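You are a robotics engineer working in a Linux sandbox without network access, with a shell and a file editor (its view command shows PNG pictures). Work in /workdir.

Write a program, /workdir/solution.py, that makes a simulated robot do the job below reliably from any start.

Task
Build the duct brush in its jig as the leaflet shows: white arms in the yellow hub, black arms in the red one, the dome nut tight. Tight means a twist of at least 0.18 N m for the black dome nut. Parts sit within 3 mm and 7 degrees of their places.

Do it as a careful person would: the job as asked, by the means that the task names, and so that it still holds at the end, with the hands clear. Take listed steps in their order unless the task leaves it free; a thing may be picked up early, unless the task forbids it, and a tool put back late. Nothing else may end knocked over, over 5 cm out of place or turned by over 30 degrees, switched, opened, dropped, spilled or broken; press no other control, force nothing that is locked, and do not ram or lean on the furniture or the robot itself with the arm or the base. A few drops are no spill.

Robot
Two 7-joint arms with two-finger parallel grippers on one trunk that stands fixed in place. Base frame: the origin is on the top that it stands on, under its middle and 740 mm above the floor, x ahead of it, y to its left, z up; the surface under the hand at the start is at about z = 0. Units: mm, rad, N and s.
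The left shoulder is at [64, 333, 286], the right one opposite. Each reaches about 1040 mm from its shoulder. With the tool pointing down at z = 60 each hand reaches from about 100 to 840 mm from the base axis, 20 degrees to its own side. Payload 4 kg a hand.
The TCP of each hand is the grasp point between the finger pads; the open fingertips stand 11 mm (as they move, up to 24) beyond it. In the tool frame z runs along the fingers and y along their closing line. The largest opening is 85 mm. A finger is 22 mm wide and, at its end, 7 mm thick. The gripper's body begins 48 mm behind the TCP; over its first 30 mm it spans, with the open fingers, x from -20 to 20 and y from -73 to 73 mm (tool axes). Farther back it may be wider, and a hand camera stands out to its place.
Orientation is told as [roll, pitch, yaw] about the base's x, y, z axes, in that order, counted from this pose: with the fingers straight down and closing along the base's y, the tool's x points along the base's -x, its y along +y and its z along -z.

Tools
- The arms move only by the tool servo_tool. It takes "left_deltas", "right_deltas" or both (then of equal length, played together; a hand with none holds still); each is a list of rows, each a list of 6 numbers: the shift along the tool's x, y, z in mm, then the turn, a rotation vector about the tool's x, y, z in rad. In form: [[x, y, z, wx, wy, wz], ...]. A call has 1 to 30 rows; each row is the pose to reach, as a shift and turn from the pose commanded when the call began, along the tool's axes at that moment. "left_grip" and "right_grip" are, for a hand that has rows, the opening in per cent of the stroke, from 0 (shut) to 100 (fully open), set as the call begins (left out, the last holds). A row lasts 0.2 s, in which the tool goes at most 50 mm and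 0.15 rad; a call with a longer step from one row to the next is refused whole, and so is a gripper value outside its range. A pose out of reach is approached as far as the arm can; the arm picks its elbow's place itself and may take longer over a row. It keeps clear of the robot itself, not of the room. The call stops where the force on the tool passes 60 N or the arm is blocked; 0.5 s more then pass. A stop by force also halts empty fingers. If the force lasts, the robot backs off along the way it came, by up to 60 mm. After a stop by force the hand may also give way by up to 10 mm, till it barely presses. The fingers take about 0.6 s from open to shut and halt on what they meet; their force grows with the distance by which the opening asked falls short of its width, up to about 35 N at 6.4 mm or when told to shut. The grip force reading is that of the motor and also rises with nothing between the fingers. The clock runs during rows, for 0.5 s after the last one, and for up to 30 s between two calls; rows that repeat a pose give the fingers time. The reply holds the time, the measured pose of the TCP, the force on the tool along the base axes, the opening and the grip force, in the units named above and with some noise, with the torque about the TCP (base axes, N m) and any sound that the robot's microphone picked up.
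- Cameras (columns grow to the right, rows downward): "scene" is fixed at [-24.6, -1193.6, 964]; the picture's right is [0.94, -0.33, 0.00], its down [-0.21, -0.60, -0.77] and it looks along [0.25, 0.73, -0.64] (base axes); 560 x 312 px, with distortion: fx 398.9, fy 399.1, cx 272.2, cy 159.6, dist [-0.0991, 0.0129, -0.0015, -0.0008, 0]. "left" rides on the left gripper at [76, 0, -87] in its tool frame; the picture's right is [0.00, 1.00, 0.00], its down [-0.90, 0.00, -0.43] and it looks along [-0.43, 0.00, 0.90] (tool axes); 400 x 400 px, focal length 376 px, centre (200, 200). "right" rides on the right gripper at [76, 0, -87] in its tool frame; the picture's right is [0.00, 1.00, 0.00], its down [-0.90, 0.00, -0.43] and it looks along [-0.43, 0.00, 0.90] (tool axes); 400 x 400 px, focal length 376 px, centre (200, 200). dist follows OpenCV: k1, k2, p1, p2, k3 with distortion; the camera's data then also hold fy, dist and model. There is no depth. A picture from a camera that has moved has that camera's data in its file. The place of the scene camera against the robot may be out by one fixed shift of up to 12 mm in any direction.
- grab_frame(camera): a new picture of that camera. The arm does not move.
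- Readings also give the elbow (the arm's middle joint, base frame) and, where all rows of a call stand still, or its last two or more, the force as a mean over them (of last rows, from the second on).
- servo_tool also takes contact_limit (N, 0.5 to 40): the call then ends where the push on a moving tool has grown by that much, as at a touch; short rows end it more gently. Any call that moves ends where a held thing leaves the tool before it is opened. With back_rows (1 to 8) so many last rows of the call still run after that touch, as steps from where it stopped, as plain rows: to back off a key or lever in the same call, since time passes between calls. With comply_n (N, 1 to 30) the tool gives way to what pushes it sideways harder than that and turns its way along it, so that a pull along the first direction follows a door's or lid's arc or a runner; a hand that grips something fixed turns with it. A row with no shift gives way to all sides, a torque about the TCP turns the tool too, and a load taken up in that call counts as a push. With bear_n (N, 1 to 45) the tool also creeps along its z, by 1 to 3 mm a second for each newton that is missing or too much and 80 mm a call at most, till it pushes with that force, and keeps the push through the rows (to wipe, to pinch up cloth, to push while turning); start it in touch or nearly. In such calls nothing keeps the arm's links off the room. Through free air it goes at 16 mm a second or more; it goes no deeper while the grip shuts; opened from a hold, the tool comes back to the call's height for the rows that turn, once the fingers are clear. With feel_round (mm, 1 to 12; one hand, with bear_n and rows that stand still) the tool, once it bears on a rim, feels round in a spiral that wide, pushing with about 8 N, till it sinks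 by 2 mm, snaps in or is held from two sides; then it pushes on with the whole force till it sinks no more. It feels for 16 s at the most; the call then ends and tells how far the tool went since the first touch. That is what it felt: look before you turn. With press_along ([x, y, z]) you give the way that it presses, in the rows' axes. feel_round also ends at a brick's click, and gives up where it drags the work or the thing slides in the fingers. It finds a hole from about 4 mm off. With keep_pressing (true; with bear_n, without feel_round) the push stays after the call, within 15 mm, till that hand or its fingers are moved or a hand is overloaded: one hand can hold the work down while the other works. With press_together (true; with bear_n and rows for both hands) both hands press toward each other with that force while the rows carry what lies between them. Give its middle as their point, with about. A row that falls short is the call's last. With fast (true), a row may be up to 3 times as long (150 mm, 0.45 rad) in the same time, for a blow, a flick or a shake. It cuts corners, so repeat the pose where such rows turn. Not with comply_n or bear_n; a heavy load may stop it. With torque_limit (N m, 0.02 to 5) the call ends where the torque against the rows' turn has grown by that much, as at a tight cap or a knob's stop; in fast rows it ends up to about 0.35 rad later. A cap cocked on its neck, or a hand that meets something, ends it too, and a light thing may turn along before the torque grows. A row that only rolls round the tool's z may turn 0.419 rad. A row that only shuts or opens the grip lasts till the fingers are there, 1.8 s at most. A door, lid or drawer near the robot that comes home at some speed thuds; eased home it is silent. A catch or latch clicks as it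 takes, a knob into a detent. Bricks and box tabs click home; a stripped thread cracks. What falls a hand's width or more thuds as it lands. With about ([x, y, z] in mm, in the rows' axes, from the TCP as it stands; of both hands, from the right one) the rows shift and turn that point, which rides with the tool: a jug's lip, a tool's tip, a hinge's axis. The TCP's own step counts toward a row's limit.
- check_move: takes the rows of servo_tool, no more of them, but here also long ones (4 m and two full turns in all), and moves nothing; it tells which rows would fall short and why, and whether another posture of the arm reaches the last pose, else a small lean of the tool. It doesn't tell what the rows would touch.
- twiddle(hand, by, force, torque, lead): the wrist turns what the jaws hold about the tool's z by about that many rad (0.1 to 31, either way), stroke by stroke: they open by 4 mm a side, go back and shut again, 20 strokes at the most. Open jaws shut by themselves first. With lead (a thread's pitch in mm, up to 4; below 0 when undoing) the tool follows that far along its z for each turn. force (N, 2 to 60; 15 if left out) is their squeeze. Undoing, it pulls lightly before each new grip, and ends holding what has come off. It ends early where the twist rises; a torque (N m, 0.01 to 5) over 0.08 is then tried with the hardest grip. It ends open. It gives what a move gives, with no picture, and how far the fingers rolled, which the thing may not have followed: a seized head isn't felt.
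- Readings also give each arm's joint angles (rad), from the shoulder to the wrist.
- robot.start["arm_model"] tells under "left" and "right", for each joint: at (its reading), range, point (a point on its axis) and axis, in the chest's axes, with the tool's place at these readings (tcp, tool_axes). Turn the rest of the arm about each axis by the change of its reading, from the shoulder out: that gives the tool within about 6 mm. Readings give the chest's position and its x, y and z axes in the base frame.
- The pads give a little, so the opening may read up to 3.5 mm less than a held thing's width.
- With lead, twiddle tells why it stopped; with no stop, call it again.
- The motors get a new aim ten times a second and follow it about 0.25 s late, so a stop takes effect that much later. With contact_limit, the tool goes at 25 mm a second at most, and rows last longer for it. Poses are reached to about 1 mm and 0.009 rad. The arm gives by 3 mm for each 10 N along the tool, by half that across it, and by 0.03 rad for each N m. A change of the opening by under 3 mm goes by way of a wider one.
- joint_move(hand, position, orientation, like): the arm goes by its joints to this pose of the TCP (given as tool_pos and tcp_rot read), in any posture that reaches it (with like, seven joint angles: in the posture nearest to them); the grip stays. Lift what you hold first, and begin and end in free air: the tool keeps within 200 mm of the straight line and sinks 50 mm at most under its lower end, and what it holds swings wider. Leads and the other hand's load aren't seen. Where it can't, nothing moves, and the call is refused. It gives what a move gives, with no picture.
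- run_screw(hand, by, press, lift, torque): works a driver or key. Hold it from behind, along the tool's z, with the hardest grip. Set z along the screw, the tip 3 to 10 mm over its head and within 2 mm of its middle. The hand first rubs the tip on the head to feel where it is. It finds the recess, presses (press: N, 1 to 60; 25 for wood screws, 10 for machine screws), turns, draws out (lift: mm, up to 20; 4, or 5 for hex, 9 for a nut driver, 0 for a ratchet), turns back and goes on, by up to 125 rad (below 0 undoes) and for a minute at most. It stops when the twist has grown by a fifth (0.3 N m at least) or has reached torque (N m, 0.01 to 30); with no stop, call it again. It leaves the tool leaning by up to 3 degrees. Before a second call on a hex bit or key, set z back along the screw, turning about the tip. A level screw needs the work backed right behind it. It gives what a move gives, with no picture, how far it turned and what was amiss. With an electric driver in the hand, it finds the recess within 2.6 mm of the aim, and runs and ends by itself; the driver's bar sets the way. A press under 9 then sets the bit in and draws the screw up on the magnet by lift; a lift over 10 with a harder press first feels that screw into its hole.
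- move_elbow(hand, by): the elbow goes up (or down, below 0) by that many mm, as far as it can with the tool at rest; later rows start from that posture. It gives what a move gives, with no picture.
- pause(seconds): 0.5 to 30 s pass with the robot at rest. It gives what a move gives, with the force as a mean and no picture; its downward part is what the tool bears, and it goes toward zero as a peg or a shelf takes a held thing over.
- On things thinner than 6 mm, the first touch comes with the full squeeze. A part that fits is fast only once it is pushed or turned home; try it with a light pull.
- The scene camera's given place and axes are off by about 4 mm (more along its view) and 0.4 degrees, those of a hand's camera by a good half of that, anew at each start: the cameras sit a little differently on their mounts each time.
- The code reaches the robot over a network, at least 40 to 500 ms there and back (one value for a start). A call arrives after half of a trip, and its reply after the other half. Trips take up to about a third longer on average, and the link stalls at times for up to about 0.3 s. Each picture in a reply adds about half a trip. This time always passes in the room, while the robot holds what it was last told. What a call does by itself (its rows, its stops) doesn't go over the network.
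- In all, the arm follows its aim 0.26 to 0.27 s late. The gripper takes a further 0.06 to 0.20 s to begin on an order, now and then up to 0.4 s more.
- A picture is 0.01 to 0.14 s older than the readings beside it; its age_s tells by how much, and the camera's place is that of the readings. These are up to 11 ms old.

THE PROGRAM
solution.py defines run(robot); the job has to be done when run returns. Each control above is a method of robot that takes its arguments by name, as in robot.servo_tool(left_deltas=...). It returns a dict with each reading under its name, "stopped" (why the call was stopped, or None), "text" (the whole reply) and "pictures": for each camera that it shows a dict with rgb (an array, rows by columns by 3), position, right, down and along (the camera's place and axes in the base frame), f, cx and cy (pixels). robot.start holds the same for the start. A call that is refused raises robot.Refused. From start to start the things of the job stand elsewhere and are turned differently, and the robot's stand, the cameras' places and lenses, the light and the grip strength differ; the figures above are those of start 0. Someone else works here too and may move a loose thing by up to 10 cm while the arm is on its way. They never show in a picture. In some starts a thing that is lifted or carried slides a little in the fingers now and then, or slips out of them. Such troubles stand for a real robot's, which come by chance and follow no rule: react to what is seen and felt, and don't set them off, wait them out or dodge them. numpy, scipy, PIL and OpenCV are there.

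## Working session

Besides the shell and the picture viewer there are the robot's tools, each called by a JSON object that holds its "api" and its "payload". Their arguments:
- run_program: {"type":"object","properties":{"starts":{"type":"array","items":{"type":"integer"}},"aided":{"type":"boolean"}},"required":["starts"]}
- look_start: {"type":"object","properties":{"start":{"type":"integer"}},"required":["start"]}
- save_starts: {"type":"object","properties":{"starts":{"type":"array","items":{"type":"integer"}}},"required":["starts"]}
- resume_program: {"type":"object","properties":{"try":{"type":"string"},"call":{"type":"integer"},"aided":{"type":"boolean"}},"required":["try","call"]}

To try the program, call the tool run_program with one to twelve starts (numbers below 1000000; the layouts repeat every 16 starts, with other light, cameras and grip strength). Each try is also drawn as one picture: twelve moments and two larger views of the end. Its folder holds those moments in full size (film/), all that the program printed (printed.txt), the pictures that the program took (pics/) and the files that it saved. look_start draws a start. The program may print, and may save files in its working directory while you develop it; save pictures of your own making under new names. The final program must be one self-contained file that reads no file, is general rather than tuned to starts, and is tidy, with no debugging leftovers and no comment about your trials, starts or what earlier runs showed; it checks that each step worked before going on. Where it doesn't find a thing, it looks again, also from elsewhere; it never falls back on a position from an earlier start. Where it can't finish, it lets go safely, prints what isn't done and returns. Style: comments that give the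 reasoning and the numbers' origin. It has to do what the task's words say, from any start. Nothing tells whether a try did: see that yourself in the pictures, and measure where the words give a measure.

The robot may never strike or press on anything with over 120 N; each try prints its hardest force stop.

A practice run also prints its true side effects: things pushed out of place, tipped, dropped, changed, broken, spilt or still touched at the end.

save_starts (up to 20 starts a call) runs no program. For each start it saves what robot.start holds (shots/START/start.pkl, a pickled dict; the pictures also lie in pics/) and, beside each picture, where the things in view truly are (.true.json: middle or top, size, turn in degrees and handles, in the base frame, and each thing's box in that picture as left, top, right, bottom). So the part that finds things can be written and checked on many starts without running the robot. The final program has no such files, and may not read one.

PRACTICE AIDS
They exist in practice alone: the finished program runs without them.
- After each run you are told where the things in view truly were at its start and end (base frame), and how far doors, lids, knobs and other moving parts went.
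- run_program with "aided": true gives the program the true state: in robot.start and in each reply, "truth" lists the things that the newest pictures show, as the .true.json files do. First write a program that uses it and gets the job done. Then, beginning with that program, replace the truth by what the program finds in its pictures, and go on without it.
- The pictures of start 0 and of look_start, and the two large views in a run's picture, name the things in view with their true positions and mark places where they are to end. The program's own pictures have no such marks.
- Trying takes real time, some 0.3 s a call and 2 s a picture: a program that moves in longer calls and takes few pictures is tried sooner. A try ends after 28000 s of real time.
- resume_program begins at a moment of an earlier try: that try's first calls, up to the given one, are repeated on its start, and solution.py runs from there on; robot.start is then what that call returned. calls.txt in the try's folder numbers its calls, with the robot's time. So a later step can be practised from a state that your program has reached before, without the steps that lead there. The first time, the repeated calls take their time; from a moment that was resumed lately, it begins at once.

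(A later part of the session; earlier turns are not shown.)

```bash
cd /workdir && cat src/p3.py
```

```text
# ---------------------------------------------------------------- measuring parts
# A part is measured by laying the outlines of its pieces on the edges in the pictures. An outline is
# (corners, map, sharp, covers): the map is higher inside than outside (None: any edge will do), a sharp
# outline is finished on the plain colour edge, and covers are pieces that can hide it.

def hub_outlines(kind):
    return [(SOLIDS[kind][0], kind, True, []), (ring(48.7, 15.7), None, True, [])] + [
        (apply(pocket, box((-8.2, 8.2), (-6.2, 6.2), [11.7])), 'dark', True, [SOLIDS[kind][1]])
        for pocket in POCKETS[kind]]


def arm_outlines(kind, up):
    """The bristles, and the block's face that looks up; its edges are bevelled by 0.8 mm."""
    spans, axis = [(-7.7, 7.7), (-5.6, 5.6), (0.4, 23.6)], np.abs(up).argmax()
    spans[axis] = [((-7.4, 7.4), (-5.4, 5.4), (0.7, 23.3))[axis][int(up[axis] > 0)]]
    # Black bristles thin out against the table, and look 1.5 mm shorter than they are.
    fuzz = BRISTLES if kind == 'white' else apply(WIRE, ring(10, 23, 80, n=16))
    return [(box(*spans), 'white', True, [BRISTLES]), (fuzz, kind + ' fuzz', False, [BLOCK])]


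def outlines(part):
    kind, solids = part.kind, SOLIDS[part.kind]
    if kind == 'jig':
        return [(solids[0], 'blue', False, []), (ring(65, 15, n=64), None, True, []),
                (ring(20, 42), None, True, []), (hexagon(42, across=12.1), 'dark', True, [])]
    if kind in HUBS:
        return hub_outlines(kind)
    if kind in ARMS:
        return arm_outlines(kind, part.pose[2, :3])
    if kind == 'disc':
        return [(solids[0], 'grey', True, []), (ring(12.8, 16.8), None, True, []), (ring(7.5, 16.5), None, True, [])]
    if kind == 'nut':       # its silhouette is much the same however it lies; the seam below the dome tells
        return [(DOME, 'black', True, []), (ring(15.4, 14.2), 'seam', False, [])]
    stub, flange, shaft, neck = solids
    if part.upright:        # the upright shaft mirrors the table; only flange and thread stand out
        return [(ring(15.8, 26.6), 'white', True, [shaft, neck]), (ring(3.9, 102, 114.5, n=12), 'white', True, [])]
    return [(stub, 'white', False, [flange]), (flange, 'white', False, [stub, shaft]),
            (shaft, 'white', False, [flange, neck]), (neck, 'white', True, [shaft])]


def hull(view, points):
    """The corners on a piece's outline in a picture, their pixels, and the outward normals of its sides."""
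    pixels = view.project(points)
    order = cv2.convexHull(np.float32(pixels), returnPoints=False)[:, 0]
    sides = np.roll(pixels[order], -1, 0) - pixels[order]
    return order, pixels[order], sides[:, ::-1] * [1, -1] / (norm(sides)[:, None] + 1e-9)


def trace(view, pose, outline, covers=()):
    """Points every few pixels along what shows of an outline: in the part's frame, as pixels, and their normals."""
    corners = outline[0]
    order, pixels, normals = hull(view, apply(pose, corners))
    lengths = norm(np.roll(pixels, -1, 0) - pixels)
    ends = np.cumsum(lengths)
    marks = np.arange(1.5, ends[-1], max(3., ends[-1] / 90))
    side = np.searchsorted(ends, marks)
    back = ((ends[side] - marks) / lengths[side])[:, None]
    points = corners[order[side]] * back + corners[np.roll(order, -1)[side]] * (1 - back)
    pixels, normals = view.project(apply(pose, points)), normals[side]
    keep = view.shows(pixels) & view.shows(pixels + 2 * normals)
    if outline[1] == 'seam':        # it runs round the part, and shows on the near side
        sight = apply(inv(pose), view.pose[:3, 3]) - points
        keep &= (sight * points)[:, :2].sum(1) > 0.25 * norm(sight) * norm(points[:, :2])
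    for cover in [apply(pose, piece) for piece in outline[3]] + list(covers):
        _, rim, outward = hull(view, cover)
        keep &= ((pixels[:, None] - rim) * outward).sum(-1).max(1) > 2
    return points[keep], pixels[keep], normals[keep]


def edge_profile(view, name, pixels, normals, offsets):
    """How strong an edge (about 0 to 1) lies at each offset along each normal."""
    along = normals[:, None, ::-1] * [1, -1]
    spots = pixels[:, None] + offsets[:, None] * normals[:, None]
    image = view.rgb if name is None else view.maps[name]
    span = 2.5 if name and 'fuzz' in name else {None: 0.8, 'seam': 0.3}.get(name, 1.3)
    inner, outer = (sum(view.sample(image, spots + s * span * normals[:, None] + k * along) for k in (-1, 0, 1)) / 3
                    for s in (-1, 1))
    return norm(inner - outer) * 2.5 if name is None else (inner + outer) / 2 if name == 'seam' else (inner - outer) * 1.6


def match_edges(view, pose, lines, radius, covers):
    """Outline points with the edge found near each: points, edge pixels, normals, weights, outline numbers."""
    found = []
    for number, outline in enumerate(lines):
        _, name, sharp, _ = outline
        if name is None and radius > 4:
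            continue
        points, pixels, normals = trace(view, pose, outline, covers)
        if not len(points):
            continue
        offsets = np.arange(-radius - 1, radius + 1.01, 0.5 if radius > 3 else 0.25)
        strength = edge_profile(view, None if sharp and radius <= 2 else name, pixels, normals, offsets)
        middle = strength[:, 1:-1]
        peaks = (middle >= strength[:, :-2]) & (middle >= strength[:, 2:])
        pull = np.minimum(middle, 1 + middle / 20) * peaks * np.exp(-0.7 * (offsets[1:-1] / radius) ** 2)
        best = pull.argmax(1)
        rows = np.arange(len(best))
        weights = ramp(middle[rows, best] * peaks[rows, best], 0.08, 0.4) * (0.5 if 'fuzz' in str(name) else 1.)
        found.append((points, pixels + offsets[best + 1, None] * normals, normals, weights, np.full(len(best), number)))
    return [np.concatenate(column) for column in zip(*found)]


# How far a pose may stray from its guess: x, y, z in mm, then turns about them, in the part's frame.
LOOSE = np.array([20, 20, 20, 0.3, 0.3, 0.3])
LEVEL = np.array([20, 20, 20, 1e-4, 1e-4, 0.3])
ON_TABLE = np.array([20, 20, 0.5, 1e-4, 1e-4, 0.3])


def fit(part, views, play=LOOSE, radii=(10, 6, 3, 2, 1.5), covers=(), lines=None, pivot=None, mount=None):
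    """The part moved onto its edges in the views; its support is the share of outline that found them.

    The play counts from the pivot, a pose in the part's frame (else from the middle of the outlines).
    Given a mount (a list with one pose), the camera's error on its mount is fitted as well.
    """
    lines = lines or outlines(part)
    pivot = shift(*np.vstack([line[0] for line in lines]).mean(0)) if pivot is None else pivot
    spread = np.r_[play, [3, 3, 3, 0.01, 0.01, 0.01] if mount else []]      # the mount's, as the task gives it
    x = np.zeros(len(spread))
    if mount:
        x[6:] = np.r_[mount[0][:3, 3], rotvec(mount[0])] / spread[6:]

    def unpack(x):
        step = x * spread
        pose = part.pose @ pivot @ shift(*step[:3]) @ turn(*step[3:6]) @ inv(pivot)
        return pose, shift(*step[6:9]) @ turn(*step[9:]) if mount else None

    def errors(x):
        pose, error = unpack(x)
        return np.concatenate([((view.project(apply(pose, m[0]), view.told @ error if mount else None) - m[1])
                                * m[2]).sum(1) for view, m in matches])

    result = Part(part.kind, part.pose)
    for radius in radii:
        matches = [(view, m) for view in views if (m := match_edges(view, result.pose, lines, radius, covers))]
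        if not matches:
            return result
        weights = np.concatenate([m[3] for _, m in matches])
        for _ in range(4):      # Gauss-Newton; edges far from their outline count less and less
            off = errors(x)
            slopes = np.stack([(errors(x + 1e-3 * unit) - off) / 1e-3 for unit in np.eye(len(x))], 1)
            w = 0.3 * weights / (1 + (off / (0.4 * radius)) ** 2)       # neighbouring points err alike
            x = x - np.linalg.solve(slopes.T @ (w[:, None] * slopes) + np.eye(len(x)), slopes.T @ (w * off) + x)
        result.pose, error = unpack(x)
        if mount:
            mount[0] = error
            for view in views:
                view.place(error)
    numbers = np.concatenate([m[4] for _, m in matches])
    soft = np.array(['fuzz' in str(line[1]) for line in lines])[numbers]
    good = np.minimum(weights * (1 + soft), 1) * (np.abs(errors(x)) < np.where(soft, 2.5, 1.))
    result.support = np.mean([good[numbers == n].mean() for n in np.unique(numbers)])
    return result


def best_spin(part, views, lines, covers=()):
    """The part turned about its axis so that these outlines, which repeat every 60 degrees, lie on edges."""
    angles = np.radians(np.arange(-30, 30, 2.))
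    scores = np.zeros(len(angles))
    for i, angle in enumerate(angles):
        for view in views:
            for outline in lines:
                _, pixels, normals = trace(view, part.pose @ turn(z=angle), outline, covers)
                if len(pixels):
                    scores[i] += edge_profile(view, outline[1], pixels, normals, np.zeros(1)).clip(0, 1).sum()
    return Part(part.kind, part.pose @ turn(z=angles[ndimage.gaussian_filter1d(scores, 1, mode='wrap').argmax()]))


def arbor_spin(part, views):
    """The upright arbor turned so that the six edges of its shaft and taper lie on the faint lines between its faces."""
    angles = np.radians(np.arange(0, 360, 2.))
    heights = np.arange(29., 87., 1.)
    radii = np.interp(heights, [82.5, 88], [6.85, 4.3])
    scores = np.zeros(len(angles))
    for view in views:
        eye = apply(inv(part.pose), view.pose[:3, 3])
        facing = np.cos(angles - np.arctan2(eye[1], eye[0]))
        pixels = view.project(apply(part.pose, np.stack(np.broadcast_arrays(
            np.cos(angles)[:, None] * radii, np.sin(angles)[:, None] * radii, heights), -1)))
        along = pixels[:, -8] - pixels[:, 0]
        across = (along[:, ::-1] * [1, -1] / norm(along)[:, None])[:, None] * 0.8
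        step = view.sample(view.rgb, pixels + across) - view.sample(view.rgb, pixels - across)
        strength = np.sqrt(norm(ndimage.uniform_filter1d(step, 7, axis=1))).mean(1)
        # Only edges well inside the silhouette tell the turn; the silhouette itself hardly changes.
        weight = ramp(facing, 0.45, 0.65)
        scores += weight * (strength - np.average(strength, weights=weight))
    scores = ndimage.gaussian_filter1d(scores.reshape(6, -1).sum(0), 1, mode='wrap')
    return Part('arbor', part.pose @ turn(z=angles[scores.argmax()] - PI / 6))


def levelled(part, views, doubt):
    """A part whose lean is within the doubt of its measure is taken to stand flat."""
    if lean(part.pose) > doubt:
        return part
    middle = Part(part.kind, shift()).middle
    flat = shift(*part.middle) @ turn(z=heading(part.pose)) @ shift(*-middle)
    return fit(Part(part.kind, flat), views, LEVEL, (4, 2, 1.5))


def measure(guess, views, covers=()):
    """A part's pose from close views, in whichever of its ways of lying fits best."""
    kind = guess.kind
    if kind == 'jig' or kind in HUBS:
        lines, play = outlines(guess), ON_TABLE if kind == 'jig' else LOOSE
        keyed = 3 if kind == 'jig' else 2
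        part = fit(guess, views, play * [1, 1, 1, 1, 1, 1e-3], (16, 8, 4, 3), covers, lines[:keyed])
        return fit(best_spin(part, views, lines[keyed:], covers), views, play, (5, 3, 2, 1.5), covers)
    if kind == 'disc':
        return fit(guess, views, LOOSE * [1, 1, 1, 1, 1, 1e-3], (16, 8, 4, 3, 2, 1.5), covers)
    if kind == 'arbor' and guess.upright:
        part = fit(guess, views, LEVEL * [1, 1, 1, 1, 1, 1e-3])
        part.pose = arbor_spin(part, views).pose
        return part
    if kind == 'arbor':
        return fit(guess, views, [20, 20, 20, 0.04, 0.1, 1e-4])
    if kind == 'nut':
        # It may lean on an edge, or rest anywhere between its side and its crown; in doubt, it stands flat.
        nut = fit(guess, views, LEVEL * [1, 1, 1, 1, 1, 1e-3], (16, 10, 6, 3, 2, 1.5), covers)
        ways = [shift(), turn(x=PI)] + [turn(z=k * PI / 4) @ turn(y=tilt) for k in range(8) for tilt in (0.5, 1.7, 2.5)]
        fits = [fit(Part(kind, shift(*guess.middle) @ way @ shift(z=-16)), views, LOOSE * [1, 1, 1, 1, 1, 1e-3], covers=covers)
                for way in ways]
        best = max([nut] + [part for part in fits if part.solids()[0][:, 2].min() > -3],
                   key=lambda part: part.support + 0.1 * (part is nut))
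        if best is not nut:     # it is round, so its y axis, along which the fingers close, may as well lie level
            best.pose = best.pose @ turn(z=np.arctan2(best.pose[2, 1], best.pose[2, 0]))
        return best
    # An arm stands on its block, or lies on either side, the bristles lifting its tip by 14 degrees.
    ways = [shift()] + [turn(y=-0.24) @ shift(z=7.5) @ turn(x=side * PI / 2) @ shift(z=-18) for side in (1, -1)]
    fits = [fit(Part(kind, guess.pose @ way), views, [20, 20, 20, 0.06, 0.3, 0.3]) for way in ways]
    return levelled(max(fits, key=lambda part: part.support), views, 0.075)


# The map in which each kind of part shows.
COLOURS = dict(jig='blue', arbor='white', yellow='yellow', red='red', white='white', black='black', disc='grey', nut='black')


def carve(colour, views, grid, levels, known, bench):
    """For each spot in space, the views that show this colour there less twice those that do not.

    A view has no say where a known part stands before the spot or shows the same colour behind it,
    nor where it looks at anything but the open table: basket, leaflet and robot are as white as the bristles.
    """
    votes = np.zeros((len(levels), *grid.blank().shape), np.float32)
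    pieces = [(piece, np.inf if COLOURS[part.kind] == colour else piece[:, 2].max()) for part in known for piece in part.solids()]
    for view in views:
        vote = (3 * ramp(blur(view.maps[colour], 1.5), 0.15, 0.55) - 2) * view.free * bench.open_in(view)
        for i in range(len(levels))[::-1]:
            vote *= view.beside([piece for piece, top in pieces if levels[i] < top <= np.r_[levels, np.inf][i + 1]], 2)
            votes[i] += grid.lay(view, vote, levels[i])
    votes[:, ~bench.grid.at(bench.open, grid.xy)] = -2
    for i, z in enumerate(levels):
        for piece, _ in pieces:
            if piece[:, 2].min() + 2 < z < piece[:, 2].max() - 2:
                votes[i][grid.footprint(piece)] = -2
    return votes


def spot_astray(kind, views, around, known, bench):
    """A part at any height and slant within 190 mm of a point, apart from the known ones; or None."""
    grid, levels = Grid(around[:2] - 190, around[:2] + 190, 3.), np.arange(0., 160, 3)
    votes = carve(COLOURS[kind], views, grid, levels, known, bench).clip(-2, 3)
    cloud = np.argwhere(ndimage.gaussian_filter(votes, 1) > 0.8)[:, ::-1] * 3. + [*grid.low, 0]
    if not len(cloud):
        return None
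    # Poses are drawn at random, then ever closer round the best, for the most votes on the part's largest piece.
    piece = SOLIDS[kind][dict(white=1, black=1, arbor=2).get(kind, 0)]
    random, centre = np.random.default_rng(0), piece.mean(0)
    a, b = (piece[random.integers(len(piece), size=150)] - centre for _ in range(2))
    body = 0.9 * (a + (b - a) * random.random((150, 1)))
    places, turns = cloud[random.integers(len(cloud), size=3000)], Rotation.random(3000, random)
    for spread in 0.7 ** np.arange(9):
        cells = (np.einsum('nij,kj->ink', turns.as_matrix(), body) + (places - [*grid.low, 0]).T[..., None]) / 3
        scores = ndimage.map_coordinates(votes, cells[::-1], order=1, cval=-2).mean(1)
        best = np.argsort(-scores)[:60].repeat(30)
        pose = shift(*places[best[0]]) @ turn(*turns[best[0]].as_rotvec())
        places = places[best] + random.normal(0, 8 * spread, (len(best), 3))
        turns = Rotation.from_rotvec(random.normal(0, 0.4 * spread, (len(best), 3))) * turns[best]
    if scores.max() < 0.8:
        return None
    # That leaves open which way round it lies, which the edges have to tell.
    covers = [piece for part in known for piece in part.solids() if piece[:, 2].mean() > pose[2, 3]]
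    if kind == 'nut':
        return measure(Part(kind, shift(*pose[:3, 3] - centre)), views, covers)
    if kind in ARMS:
        ways = [pose @ turn(z=end) @ turn(x=k * PI / 4) for end, k in product((0, PI), range(8))]
    elif kind == 'arbor':
        ways = [pose @ turn(x=end) for end in (0, PI)]
    else:
        ways = [shift(*pose[:3, 3]) @ turn(z=k * PI / 4) @ turn(y=tilt) for k, tilt in product(range(8), (0.2, 0.6))]
        return max((measure(Part(kind, way @ shift(*-centre)), views, covers) for way in ways), key=lambda part: part.support)
    fits = [fit(Part(kind, way @ shift(*-centre)), views, [4, 2, 2, 0.1, 0.03, 0.03], covers=covers, pivot=shift(*centre))
            for way in ways]
    return max(fits, key=lambda part: part.support)


# ---------------------------------------------------------------- the bench

def square(grid, size):
    return np.ones((int(size / grid.cell) | 1,) * 2, np.uint8)


def solid_blocks(grid, mask, size):
    """What is left of a mask where squares of this size fit in, once its holes are filled."""
    return cv2.morphologyEx(np.uint8(ndimage.binary_fill_holes(mask)), cv2.MORPH_OPEN, square(grid, size)) > 0


def table_edges(grid, views):
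    """The table's front, right and left edge, as far as it has been seen."""
    maps, seen = grid.mosaic(views, ('green', 'light'), 0.)
    xs, ys = (grid.low[i] + grid.cell * np.flatnonzero((maps['green'] > 0.5).sum(i) * grid.cell > 60) for i in (0, 1))
    if not len(xs) or not len(ys):
        raise Trouble('the pictures show no table')
    # The floor is green too, but darker by 0.45 or more (log); no other step of over 0.16 runs the table's whole depth.
    x, y = grid.xy[0, :, 0], grid.xy[:, 0, 1]
    light = ndimage.uniform_filter1d(np.log(maps['light'] + 0.05), 9, axis=1)
    step = (np.roll(light, 3, 0) - np.roll(light, -3, 0)) * np.roll(seen, 3, 0) * np.roll(seen, -3, 0)
    drops = y[np.percentile(step[:, (x > 40) & (x < 500)] * np.sign(y)[:, None], 25, axis=1) > 0.3]
    return xs[-1], max([ys[0], *drops[drops < 0]]), min([ys[-1], *drops[drops > 0]])


class Bench:
    """The walls and the height of all that stands on the table, other than the parts."""

    def __init__(self, shoulders):
        """Until it has been seen, the table is taken to be full, and a wall to stand right by the left arm."""
        self.grid, self.shoulders = Grid((-60, -900), (860, 900), 2.), shoulders
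        self.walls = [680., -2000., 442.]       # front, right, left
        self.height = np.float32(np.interp(self.grid.xy[..., 0], [560, 700], [170, 330]))
        self.table = self.open = None
        self.trust = self.grid.blank() + 1      # it falls where a part seemed to lie, but did not

    def learn(self, views):
        grid = self.grid
        x, y = grid.xy[..., 0], grid.xy[..., 1]
        maps, seen = grid.mosaic(views, ('wood', 'white', 'ground'), 5.)
        front, right, left = table_edges(grid, views)
        self.table = (x < front) & (y > right) & (y < left)

        def walled(beyond):     # walls are white; an edge that was not seen counts as one
            strip = seen & (beyond > 15) & (beyond < 60)
            return strip.sum() < 200 or maps['white'][strip].mean() > 0.5
        self.walls = [front, right if walled(right - y) else -2000., left if walled(y - left) else 2000.]

        self.height = grid.blank()
        boards = cv2.morphologyEx(np.uint8((maps['wood'] > 0.5) & self.table), cv2.MORPH_OPEN, square(grid, 14))
        for contour in cv2.findContours(boards, cv2.RETR_EXTERNAL, cv2.CHAIN_APPROX_SIMPLE)[0]:
            if cv2.contourArea(contour) * grid.cell ** 2 > 150 ** 2:
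                self.add_board(cv2.boxPoints(cv2.minAreaRect(contour)) * grid.cell + grid.low, (left + right) / 2)

        # The basket shows sharply on the level of its rim, 105 mm; the cloth in it may stand higher.
        back = self.table & (x > 300)
        tall = solid_blocks(grid, (grid.mosaic(views, ('ground',), 105.)[0]['ground'] < 0.7) & back, 140)
        self.height[tall] = 108
        self.height[ndimage.binary_erosion(tall, iterations=15)] = 135
        # The white leaflet leans back by 40 degrees, up to 300 mm; its foot lies 16 mm before its white face.
        white = blur(maps['white'], 20) > 0.55 * blur(np.float32(seen & (maps['ground'] < 0.7)), 20)
        leaflet = solid_blocks(grid, (tall | (maps['ground'] < 0.7)) & back & white, 100)
        if leaflet.any():
            foot = np.percentile(x[leaflet], 2) - 16
            under = (x > foot) & (y > y[leaflet].min() - 20) & (y < y[leaflet].max() + 4)
            self.height[under] = np.minimum(25 + 1.3 * (x[under] - foot), 330)
        # The arms' own bases and the trunk between them, with the distance that the robot keeps from them.
        for spot, radius in [(s[:2], 56) for s in self.shoulders] + [((0, 0), 75)]:
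            self.height[norm(grid.xy - spot) < radius] = 340
        # The dark joint between table and wall looks much like a black arm.
        self.open = ndimage.binary_erosion(self.table, iterations=8) & (self.height < 35) & (x > 70)

    def add_board(self, corners, middle):
        """A board is 9 mm thick, with a rail along its inner edge; the left one also bears the arbor's holder."""
        side = np.sign(corners[:, 1].mean() - middle)
        inner = corners[np.argsort(side * corners[:, 1])[:2]]
        near, far = inner[np.argsort(inner[:, 0])]
        frame = shift(*far) @ turn(z=np.arctan2(*(far - near)[::-1]))
        pieces = [(np.c_[corners, np.zeros(4)], 9.5),
                  (apply(frame, box((-270, -8), (side * 17, side * 41), [0])), 16.5)]
        if side > 0:
            pieces.append((apply(frame @ shift(-56, 198), ring(18, 0)), 30))
        for piece, top in pieces:
            self.height[self.grid.footprint(piece)] = top

    def open_in(self, view):
        """The pixels whose line of sight ends on the open table and keeps 10 mm from all tall things."""
        tops = cv2.dilate(self.height, square(self.grid, 20))
        shown = self.grid.picture(view, self.open & (tops < 35), 0)
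        for z in np.arange(35, view.pose[2, 3] - 50, 35):
            shown &= ~self.grid.picture(view, tops > z, z)
        return shown

    def search(self, views, wanted, loose, built, around=None):
        """Finds the wanted parts (kind: count), all over the table or around a point, leaving aside the known ones."""
        if around is None:
            grid = Grid(self.grid.xy[self.table].min(0), self.grid.xy[self.table].max(0), 2.)
        else:
            grid = Grid(around[:2] - 190, around[:2] + 190, 1.5)
        maps, _ = grid.mosaic(views, MOSAIC_MAPS, MOSAIC_LEVEL, [piece for part in built for piece in part.solids()])
        free = self.grid.at(self.open, grid.xy)
        for part in loose:
            for piece in part.solids():
                free &= ~grid.footprint(piece, 4)
        for image in maps.values():
            image *= free
        return find(grid, maps, wanted, around, free * (self.grid.at(self.trust, grid.xy) if around is None else 1))
```

```bash
cd /workdir && cat src/p4.py src/p5.py | head -c 29000
```

```text
# ---------------------------------------------------------------- keeping clear

# Room to keep, sideways and above: for a grasp in a tight place, for an easy one, and on the way.
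TIGHT, EASY, WIDE = (2, 1), (8, 1), (15, 12)
ELBOW_RADIUS, WRIST_RADIUS = 66., 58.


def skin(piece):
    """Points all over an eight-cornered piece, 6 mm apart on small ones."""
    points = piece.reshape(2, 2, 2, 3)
    for axis in range(3):
        a, b = np.take(points, [0], axis), np.take(points, [-1], axis)
        steps = np.linspace(0, 1, min(int(norm(b - a).max() / 6) + 2, 8))
        points = np.concatenate([a + (b - a) * s for s in steps], axis)
    inner = np.zeros(points.shape[:3], bool)
    inner[1:-1, 1:-1, 1:-1] = True
    return points[~inner]


@cache
def gripper(*openings):
    """Points on the gripper, in the tool's frame, with the fingers at each of these openings."""
    return np.vstack([skin(piece) for piece in BODY_PIECES + sum((finger_pieces(w) for w in openings), [])])


class Room:
    """What a hand has to keep clear of: the walls, and one height for each spot of the table."""

    def __init__(self, bench, pieces):
        self.grid, self.walls, self.height = bench.grid, bench.walls, bench.height.copy()
        for piece in pieces:
            under = self.grid.footprint(piece)
            self.height[under] = np.maximum(self.height[under], piece[:, 2].max())
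        self.widened = {}
        self.least_slack = 0.05

    def tops(self, side):
        """The greatest height within this distance of each spot."""
        if side not in self.widened:
            size = 2 * round(side / self.grid.cell) + 1
            self.widened[side] = cv2.dilate(self.height, cv2.getStructuringElement(cv2.MORPH_ELLIPSE, (size, size)))
        return self.widened[side]

    def inside(self, points, side):
        front, right, left = self.walls
        return points[:, 0].max() < front - side and right + side < points[:, 1].min() and points[:, 1].max() < left - side

    def clear(self, points, margin):
        side, above = margin
        return self.inside(points, side) and (points[:, 2] > self.grid.at(self.tops(side), points) + above).all()

    def admits(self, hand, T, shape, margin):
        """Whether the arm can take this pose with this shape, given in the tool's frame."""
        if hand.slack(T) < self.least_slack:
            return False
        # The arm's links stay above all things but the walls.
        elbow, wrist, _ = hand.chain(hand.joints(T))
        return (self.inside(elbow[None], ELBOW_RADIUS + 14) and self.inside(wrist[None], WRIST_RADIUS + margin[0] / 2)
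                and self.clear(apply(T, shape), margin))

    def passes(self, hand, poses, shape, margin):
        for A, B in zip(poses, poses[1:]):
            far, angle = gap(A, B)
            n = int((far + 100 * angle) / 20) + 1
            if not all(self.admits(hand, between(A, B, (i + 1) / n), shape, margin) for i in range(n)):
                return False
        return True

    def route(self, hand, goal, shape, inward):
        """The lowest way to a pose, or None: straight up, so far towards the table's middle, across, and back down."""
        start = hand.aim
        self.least_slack = np.clip(hand.slack(start) - 0.05, -0.5, 0.05)      # it may have to get away from a stop
        for level in np.arange(min(start[2, 3], goal[2, 3]), 700, 25):
            above = [shift(z=max(0, level - T[2, 3])) @ T for T in (start, goal)]
            ways = [np.array([380, 0]) - T[:2, 3] for T in above]
            inner = [shift(*way * min(1, inward / (norm(way) + 1))) @ T for way, T in zip(ways, above)]
            if not all(self.admits(hand, T, shape, WIDE) for T in inner):
                continue
            across = hand.path(*inner)
            if self.passes(hand, [inner[0], *across], shape, WIDE) and all(
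                    self.passes(hand, ends, shape, (0, WIDE[1])) for ends in zip(above, inner)):
                # The arm follows late; a pose given twice keeps it from cutting that corner.
                return [above[0], inner[0], *across, above[1], above[1], goal]
        return None

    def viewpoints(self, hand, targets, distances, slants):
        """The poses from which the camera has all these points in free sight, aimed at their middle."""
        poses = []
        for distance, slant, k in product(distances, slants, range(12)):
            T = aiming(np.mean(targets, 0), distance, k * PI / 6, slant)
            sight = np.concatenate([np.linspace(target, apply(T, CAMERA), 30)[4:] for target in targets])
            if T[0, 3] > 100 and hand.slack(T) > 0.15 and self.admits(hand, T, gripper(85), WIDE) and self.clear(sight, TIGHT):
                poses.append(T)
        return poses


UPRIGHT_SLANT = np.arcsin(-GAZE[0])     # the camera's slant when the fingers point straight down


def aiming(target, distance, azimuth, slant):
    """The tool's pose for a look at a point, towards the azimuth and slanted from the vertical."""
    return shift(*target) @ turn(z=azimuth) @ turn(y=UPRIGHT_SLANT - slant) @ DOWN @ shift(*-CAMERA - distance * GAZE)


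# ---------------------------------------------------------------- grasps

class Grasp:
    """A way to hold a part. A plain one is fit to build the part in; any other only gets it out of an awkward place."""

    def __init__(self, tips, width, plain, cost):
        self.pose = tips @ DOWN @ shift(z=-fingertip(width))       # the tool in the part's frame
        self.width, self.plain, self.cost = width, plain, cost


# The width to grip, the height of the fingertips, and how often the grip repeats round the part. Arbor and
# hubs are held on their flats; the fingertips stay 2 to 3 mm above the pockets, the plates and the disc.
GRIPS = dict(jig=(41, 24, 12), arbor=(12, 60, 6), yellow=(24, 18.5, 6), red=(24, 18.5, 6),
             white=(12, 14.5, 2), black=(12, 14.5, 2), disc=(26, 7, 12), nut=(31.4, 4, 12))


@cache
def grasps(kind):
    width, tips, count = GRIPS[kind]
    spins = [turn(z=2 * PI * k / count + (PI / 6 if count == 6 else 0)) for k in range(count)]
    found = [Grasp(shift(z=tips) @ spin, width, True, 0.) for spin in spins]
    if kind == 'arbor':     # a slanted hand holds it lower down, near its centre of mass
        found += [Grasp(shift(z=46) @ spin @ turn(y=pitch) @ shift(z=-4), width, True, 1.5 + abs(pitch))
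                  for spin, pitch in product(spins, (-0.8, -0.55, -0.3, 0.3, 0.55, 0.8))]
        return found + [Grasp(shift(z=42) @ spin @ turn(y=pitch) @ shift(z=-7), width, False, 1.)
                        for spin, pitch in product(spins, (-PI / 2, PI / 2))]
    # A finger is 22 mm wide: slanted, its corner reaches lower than its middle.
    found += [Grasp(shift(z=tips + 11 * np.sin(abs(pitch))) @ spin @ turn(y=pitch), width, False, abs(pitch))
              for spin, pitch in product(spins, (-0.8, -0.55, -0.3, 0.3, 0.55, 0.8))]
    if kind in ARMS:        # by the bristles, from any side; best by their middle, and square to the wire
        for (x, pitch), k, spin, past in product([*product((36, 60, 76), (-0.5, 0, 0.5)), (70, 0.85), (76, 1.4)],
                                                 range(24), spins, (7, 3)):
            tips = shift(x, 0, 18) @ turn(x=k * PI / 12) @ turn(y=pitch) @ spin @ shift(z=-past)
            found.append(Grasp(tips, 24., False, 1.7 + abs(pitch) - past / 10 + abs(x - 60) / 30))
        found += [Grasp(shift(z=12) @ turn(y=pitch) @ spin @ shift(z=-2), width, False, 2.5)      # by the block's back or foot
                  for pitch, spin in product((-1.2, -1.7, -2.2, -2.7, PI), spins)]
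    if kind == 'nut':       # by its skirt, from the side or from below
        pitches = [side * (PI / 2 + k * 0.3) for side, k in product((1, -1), range(-2, 5))] + [PI]
        found += [Grasp(shift(z=9) @ spin @ turn(y=pitch) @ shift(z=-9 if pitch == PI else -7), width, False, 1.)
                  for spin, pitch in product(spins, pitches)]
    return found


def side_by_side(first, second):
    """Whether a second hand can reach in and take this grasp while the first one holds."""
    holder = cKDTree(apply(first.pose, gripper(first.width, first.width + 16)))
    taker = gripper(second.width, second.width + 18)
    return all(holder.query(apply(second.pose @ shift(z=-back), taker))[0].min() > 4 for back in (0, 15, 30))


# ---------------------------------------------------------------- moving about

# Joint angles that keep an idle arm high above the table and out of the other one's way.
PARKED = np.array([0.1, 0.05, 0, 0.8, 0, 1.8, 0])
OPEN = 85.


class Workplace:
    """The two hands, what is known of the table, and moves that keep clear of it all."""

    def __init__(self, robot):
        self.link = Link(robot)
        self.hands = [Hand(self.link, name) for name in ('left', 'right')]
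        self.bench = Bench([hand.shoulder for hand in self.hands])
        self.loose, self.built = [], []

    def other(self, hand):
        return self.hands[hand is self.hands[0]]

    def room(self, without=(), extra=()):
        return Room(self.bench, [piece for part in self.loose + self.built if part not in without
                                 for piece in part.solids()] + list(extra))

    def steer(self, hand, goal, opening=None, then=()):
        """Takes a hand to a pose from which it can go on through the poses then; returns False if there is no way."""
        other = self.other(hand)
        extra = [] if other.parked else BODY_PIECES + finger_pieces(other.width)
        if other.part:
            extra = extra + Part(other.part.kind, other.hold).solids()
        room = self.room(extra=[apply(other.pose, piece) for piece in extra])
        shape = gripper(round(hand.width), round(opening or hand.width))
        if hand.part:
            shape = np.vstack([shape, Part(hand.part.kind, hand.hold).bulk()])
        for inward in (0, 60, 150):
            route = room.route(hand, goal, shape, inward)
            # Within 300 mm of the line between the shoulders the arm may meet the trunk or the other arm.
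            if route and (min(T[0, 3] for T in route) > 300 or hand.can_follow(route + list(then))):
                hand.parked = False
                hand.trail.append([hand.aim, *route])
                if opening and opening > hand.width + 3 and gap(hand.aim, route[0])[0] > 1:
                    hand.go(route[0])       # the fingers open only once they are clear
                self.drive(hand, route, then, opening if opening and abs(opening - hand.width) > 3 else None)
                return True
        return False

    def drive(self, hand, route, then=(), opening=None):
        """Follows a route. The elbow wanders sideways as the tool moves; it is set back before it comes near a wall."""
        room, least, most = Room(self.bench, []), 1, len(route) - 2      # only between these is the hand in free air
        while route:
            elbows = hand.elbows([*route, *then])
            far, safe = ([*(room.inside(elbow[None], ELBOW_RADIUS + spare) for elbow in elbows), False].index(False)
                         for spare in (50, 9))
            if 4 < far < most:      # a long forecast can be 20 mm out, so it is renewed in good time
                hand.go(*route[:far], grip=opening)
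                route, least, most = route[far:], 0, most - far
                continue
            count = len(route) if safe == len(elbows) else np.clip(safe - 1, least, most)
            hand.go(*route[:count], grip=opening)
            route, least, most = route[count:], 2, len(route) - count
            if route:       # with the upper arm upright, a joint move on the spot changes nothing
                hand.swing(route[0] if len(route) > 1 else hand.aim)

    def park(self, hand):
        """Takes a hand out of the way: by a new route, else back the way it came, else straight up and by the joints."""
        if hand.parked:
            return
        home = hand.chain(PARKED)[2]
        with suppress(Trouble):
            while not self.steer(hand, home) and hand.trail:
                self.drive(hand, hand.trail.pop()[::-1])
        if gap(hand.aim, home)[0] > 15 or hand.askew:
            hand.move(shift(z=max(0, 340 - hand.aim[2, 3])) @ hand.aim, step=15, contact_limit=10)
            if hand.pose[2, 3] < 210:       # a joint move may sink by 50 mm
                raise Trouble(f'the {hand.name} hand has no clear way up')
            hand.swing(shift(x=30) @ home)
        hand.parked, hand.trail = True, []

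    def gets_to(self, hand, goal, opening=None, then=()):
        if not self.other(hand).part:
            self.park(self.other(hand))
        return self.steer(hand, goal, opening, then)

    def travel(self, hand, goal, opening=None, then=()):
        if not self.gets_to(hand, goal, opening, then):
            raise Trouble(f'the {hand.name} hand has no clear way')

    def straighten(self, hand):
        """Sets the elbow back before its wander uses up the room that the other joints have to their stops."""
        if hand.askew:
            hand.swing(hand.aim)
        if hand.askew:
            self.park(hand)

    def get_ready(self):
        """Takes both arms from their first postures to the parked one."""
        for hand in self.hands:
            hand.move(shift(z=max(0, 340 - hand.aim[2, 3])) @ hand.aim, grip=OPEN)
        for hand in self.hands[::-1]:
            hand.swing(hand.chain(PARKED)[2])
            hand.parked = True


# ---------------------------------------------------------------- looking

# The leaflet's steps.
ORDER = ['arbor', 'yellow', *['white'] * 6, 'red', *['black'] * 6, 'disc', 'nut']
ENDS = dict(arbor=[[0, 0, 8], [0, 0, 106]], **{kind: [[0, 0, 20], [80, 0, 20]] for kind in ARMS})
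FOUND = 0.42        # the least support of a part that is really there


def upright_pivot(part):
    """The pose in a part's frame that lies in its middle, with the base's axes."""
    return inv(part.pose) @ shift(*part.middle)


class Watcher(Workplace):
    """Finds the parts and follows the work with the hand cameras."""

    def snap(self, hand):
        return View(*hand.shot(), hand.cast, hand.mount)

    def overview(self):
        """Pictures of the whole table from 480 mm, as (hand, shot): rows of two, outward as far as the table goes."""
        shots = []
        for hand in sorted(self.hands, key=lambda hand: hand.parked):
            rows, mine = [110., 330.], []
            while rows:
                y = rows.pop(0)
                for x, slant in ((230, 0.3), (520, 0.))[::1 if len(mine) % 4 else -1]:
                    self.travel(hand, aiming((x, hand.side * y, 0), 480 / np.cos(slant), PI, slant), OPEN)
                    mine.append(hand.shot())
                if not rows:
                    if hand.mount is None:
                        hand.cast = colour_cast([shot[0] for shot in mine])
                    views = [View(*shot, hand.cast, hand.mount) for shot in mine]
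                    edge = table_edges(self.bench.grid, views)[2 if hand.side > 0 else 1] * hand.side
                    if edge > y + 200:
                        rows.append(min(y + 220, edge - 130))
                        if hand.side > 0:
                            self.bench.walls[2] = max(self.bench.walls[2], edge)
            shots += [(hand, shot) for shot in mine]
        return shots

    def first_survey(self):
        shots = self.overview()
        views = [View(*shot, hand.cast, None) for hand, shot in shots]
        self.bench.learn(views)
        self.list_parts(views)
        if not self.built:
            raise Trouble('the jig is not to be seen')
        for hand in sorted(self.hands, key=lambda hand: hand.parked):
            self.calibrate(hand)
        for view, (hand, _) in zip(views, shots):
            view.place(hand.mount)
        self.bench.learn(views)
        self.list_parts(views)

    def survey(self):
        self.list_parts([View(*shot, hand.cast, hand.mount) for hand, shot in self.overview()])
        # What does not lie on the table as parts do may lie on the work or under it, or stand on end somewhere.
        left = ORDER[len(self.built) - 1:]
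        spots = [shift(x, y) for y, x in product((0, 280, -280, 560, -560), (230, 470)) if self.bench.grid.at(self.bench.open, [x, y])]
        for kind in dict.fromkeys(left):
            for spot, least in [(spot, FOUND) for spot in [self.top.pose, *spots]] + [(self.top.pose, 0)]:
                if sum(part.kind == kind for part in self.loose) < left.count(kind) and self.hunt(part := Part(kind, spot), least):
                    self.loose.append(part)

    def list_parts(self, views):
        left = (['jig'] + ORDER)[len(self.built):]
        found = self.bench.search(views, {kind: left.count(kind) for kind in NAMES}, [], self.built)
        self.built += [part for part in found if part.kind == 'jig']
        self.loose = [part for part in found if part.kind != 'jig']

    def calibrate(self, hand):
        """Finds how the camera sits on its mount: only the right way do views of the jig's socket agree.

        They are taken from all round, near and far, and show the socket in different parts of the picture.
        """
        room, jig = self.room(), self.built[0]
        hand.mount, views = None, []
        for k, distance in enumerate((330, 170, 170, 170, 330, 170, 170, 170, 330)):
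            target = shift(*jig.pose[:2, 3], 42) @ turn(z=2.7 * k) @ shift(x=0.25 * distance)
            poses = room.viewpoints(hand, [target[:3, 3]], (distance,), (0.3,))
            if poses and self.gets_to(hand, min(poses, key=lambda T: abs(hand.joints(T)[6] - 0.55 * (k - 4))), OPEN):
                views.append(self.snap(hand))
        seen = self.bench.search(views, {'jig': 1}, [], [], jig.middle)
        if len(views) < 6 or not seen:
            raise Trouble(f'the {hand.name} camera did not get round the jig')
        seen, mount, lines = seen[0], [shift()], outlines(jig)
        seen = fit(seen, views, ON_TABLE * [1, 1, 1, 1, 1, 1e-3], (26, 16, 8, 4), lines=lines[:3], mount=mount)
        seen = fit(best_spin(seen, views, lines[3:]), views, ON_TABLE, (5, 3, 2, 1.5), lines=lines[3:], mount=mount)
        if seen.support < 0.7:
            raise Trouble(f"the {hand.name} camera's views of the jig do not agree")
        hand.mount, jig.pose = mount[0], seen.pose
        self.straighten(hand)

    def look(self, hand, targets, near, distance=190, slants=(0.1, UPRIGHT_SLANT, 0.7)):
        """Two views of these points from 0.55 rad or more apart, as close as may be to the pose near; or none."""
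        room, q, views = self.room(), hand.joints(near), []
        wider = (distance, distance + 70), (-0.2, 0.1, 0.3, 0.6, 0.85)
        for hand, choice in ((hand, ((distance,), slants)), (hand, wider), (self.other(hand), wider)):
            for T in sorted(room.viewpoints(hand, targets, *choice), key=lambda T: norm(hand.joints(T) - q)):
                if all(view.pose[:3, 2] @ T[:3, :3] @ GAZE < np.cos(0.55) for view in views) and self.gets_to(hand, T, OPEN):
                    views.append(self.snap(hand))
                    if len(views) == 2:
                        return views
        return []

    def overlook(self, hand, point):
        """A list with one view from high above, which shows 200 mm all round the point."""
        for slant in (0., 0.25, 0.5):
            poses = self.room().viewpoints(hand, [point + 100 * UP], (320,), (slant,))
            for T in sorted(poses, key=lambda T: norm(hand.joints(T) - hand.joints(hand.aim))):
                if self.gets_to(hand, T, OPEN):
                    return [self.snap(hand)]
        return []

    def locate(self, part, looker):
        """Measures a loose part from close by, following it if it was moved; looker gives the hand and its next pose."""
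        last_seen = part.pose
        # After three grasps that came to nothing, it does not lie as these views suggest.
        for _ in range(4 if len(part.tried) < 3 else 0):
            hand, near = looker(part)
            targets = apply(part.pose, ENDS[part.kind]) if part.kind in ENDS else [part.middle]
            # The standing arbor's flats and the nut's dome show best from the side.
            sideways = part.kind == 'nut' or part.kind == 'arbor' and part.upright and not part.astray
            views = self.look(hand, targets, near, **dict(slants=(0.7,)) if sideways else {})
            if not views:
                break
            wanted = ({part.kind: 1}, [other for other in self.loose if other is not part], self.built, part.middle)
            # The search is for parts on the table; one left on the work is measured where it was last seen.
            seen = ([part] if self.on_work(part) else
                    self.bench.search(views, *wanted) or self.bench.search(views + self.overlook(hand, part.middle), *wanted))
            if not seen:
                break
            centred = norm(seen[0].middle[:2] - part.middle[:2]) < 30
            measured = measure(seen[0], views) if centred else seen[0]
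            part.pose = (measured if measured.support > FOUND else seen[0]).pose
            if measured.support > FOUND:
                part.astray = False
                return
            if seen[0] is part:
                break
        part.pose = last_seen
        if not self.hunt(part):
            self.loose.remove(part)
            self.bench.trust[norm(self.bench.grid.xy - last_seen[:2, 3]) < 30] *= 0.8
            raise Trouble(f'the {NAMES[part.kind]} is not where it was')

    def hunt(self, part, least=FOUND):
        """Looks from all sides for a part that may lie on or under other things. Returns whether it was found."""
        around, best = part.middle, None
        for _ in range(3):
            room, views = Room(self.bench, []), []
            for hand, slant in product(sorted(self.hands, key=lambda hand: hand.parked), (0.7, 0.4, 0.1)):
                poses = room.viewpoints(hand, [[*around[:2], 60]], (340,), (slant,))
                for T in sorted(poses, key=lambda T: hand.joints(T)[6]):
                    if all(view.pose[:3, 2] @ T[:3, :3] @ GAZE < np.cos(0.5) for view in views) and self.gets_to(hand, T, OPEN):
                        views.append(self.snap(hand))
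            self.follow_blow(views)
            seen = spot_astray(part.kind, views, around, [other for other in self.loose + self.built if other is not part], self.bench)
            if seen and seen.support >= least:
                best, least = seen, seen.support
            if seen is None or seen.support > 0.65 or norm(seen.middle[:2] - around[:2]) < 110:
                break
            around = seen.middle        # it lies at the views' edge
        if best:
            part.pose, part.astray = best.pose, True
        return best is not None

    @property
    def top(self):
        """The topmost plate of the work."""
        return [part for part in self.built if part.kind in ('jig', 'disc', *HUBS)][-1]

    def on_work(self, part):
        return part.pose[2, 3] > 18 and norm(part.middle[:2] - self.top.middle[:2]) < BRUSH_RADIUS

    def covers(self, part):
        """What can hide a built part from above: the arbor, and all that was built in after it."""
        later = self.built[self.built.index(part) + 1:]
        return [piece for other in self.built if other is not part and (other in later or other.kind == 'arbor')
                for piece in other.solids()]

    def follow(self, views, covers=()):
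        """Moves the work to where the views show its top plate; the jig is loose, and gives way to a push."""
        top = self.top
        seen = fit(top, views, [10, 10, 1e-3, 1e-4, 1e-4, 0.05 if top.kind in HUBS else 1e-4], (12, 6, 3, 2, 1.5),
                   self.covers(top) + list(covers))
        if seen.support < FOUND:
            return False
        self.carry_work(seen.pose)
        return True

    def follow_blow(self, views):
        """Follows the work after something may have fallen on it and turned it; the bristles show that best."""
        top, arms = self.top, [arm for arm in self.built if arm.kind in ARMS][-6:]
        if self.follow(views) and arms:
            lines = [(apply(inv(top.pose) @ arm.pose, BRISTLES), arm.kind + ' fuzz', False, []) for arm in arms]
            self.carry_work(best_spin(top, views, lines).pose)
            self.follow(views)

    def look_at_work(self, hand):
        return self.look(hand, [apply(self.top.pose, [0, 0, 30])], hand.aim, 220, (0.15, UPRIGHT_SLANT))

    def find_work(self, hand):
        """Finds the work anew, in case it was moved."""
        top = self.top
        for _ in range(3):
            views = self.overlook(hand, top.middle)
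            grid = Grid(top.middle[:2] - 200, top.middle[:2] + 200, 1.5)
            maps, _ = grid.mosaic(views, MOSAIC_MAPS, top.pose[2, 3] + 12)
            for seen in find(grid, maps, {top.kind: 1}, top.middle):
                self.carry_work(shift(*seen.pose[:2, 3] - top.pose[:2, 3]) @ top.pose)
            views = self.look_at_work(hand)
            seen = measure(top, views, self.covers(top))
            if seen.support > FOUND:
                spin = wrap(heading(seen.pose) - heading(top.pose), PI / 3)
                if top.kind == 'jig' and len(self.built) > 1:       # the arbor hides the socket, and shows the turn
                    spin = wrap(heading(measure(self.built[1], views).pose) - heading(self.built[1].pose), PI / 3)
                return self.carry_work(shift(*seen.pose[:2, 3] - top.pose[:2, 3]) @ top.pose @ turn(z=spin))
        raise Trouble('the work is not where it was')

    def carry_work(self, pose):
        """Notes that the work has moved as a whole, its top plate to this pose."""
        old = self.top.pose
        change = shift(*pose[:2, 3]) @ turn(z=heading(pose) - heading(old)) @ shift(*-old[:2, 3])
        for part in self.built:
            part.pose = change @ part.pose

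    @staticmethod
    def check_hold(hand, view):
        """Measures how the part sits in the fingers; the pads leave it free to slide and to pivot between them."""
        part = Part(hand.part.kind, view.tool @ hand.hold)
        pads = inv(hand.hold) @ shift(z=15)
        if part.kind in ARMS:
            # The block mirrors what lies around it, so any edge has to do, which is found from 2 mm off at most.
            lines = [(box((-7.8, 7.8), (-5.6, 5.6), (0.3, 23.7)), None, True, [BRISTLES])]
            fits = [fit(Part(part.kind, part.pose @ shift(x=x)), [view], [2, 0.3, 1, 0.005, 0.01, 0.005], (4, 4, 2, 1.5),
                        lines=lines, pivot=pads) for x in (0, -3.5, 3.5)]
            seen = max(fits, key=lambda seen: seen.support + 0.3 * (seen is fits[0]))
        else:
            seen = fit(part, [view], [4, 0.5, 2, 0.01, 0.1, 0.04 if part.kind in HUBS else 0.006], (14, 8, 4, 2, 1.5), pivot=pads)
        if seen.support < (0.3 if part.kind in ARMS else FOUND):
            raise Trouble(f'the {NAMES[part.kind]} does not sit in the fingers as it should')
        hand.hold = inv(view.tool) @ seen.pose
```

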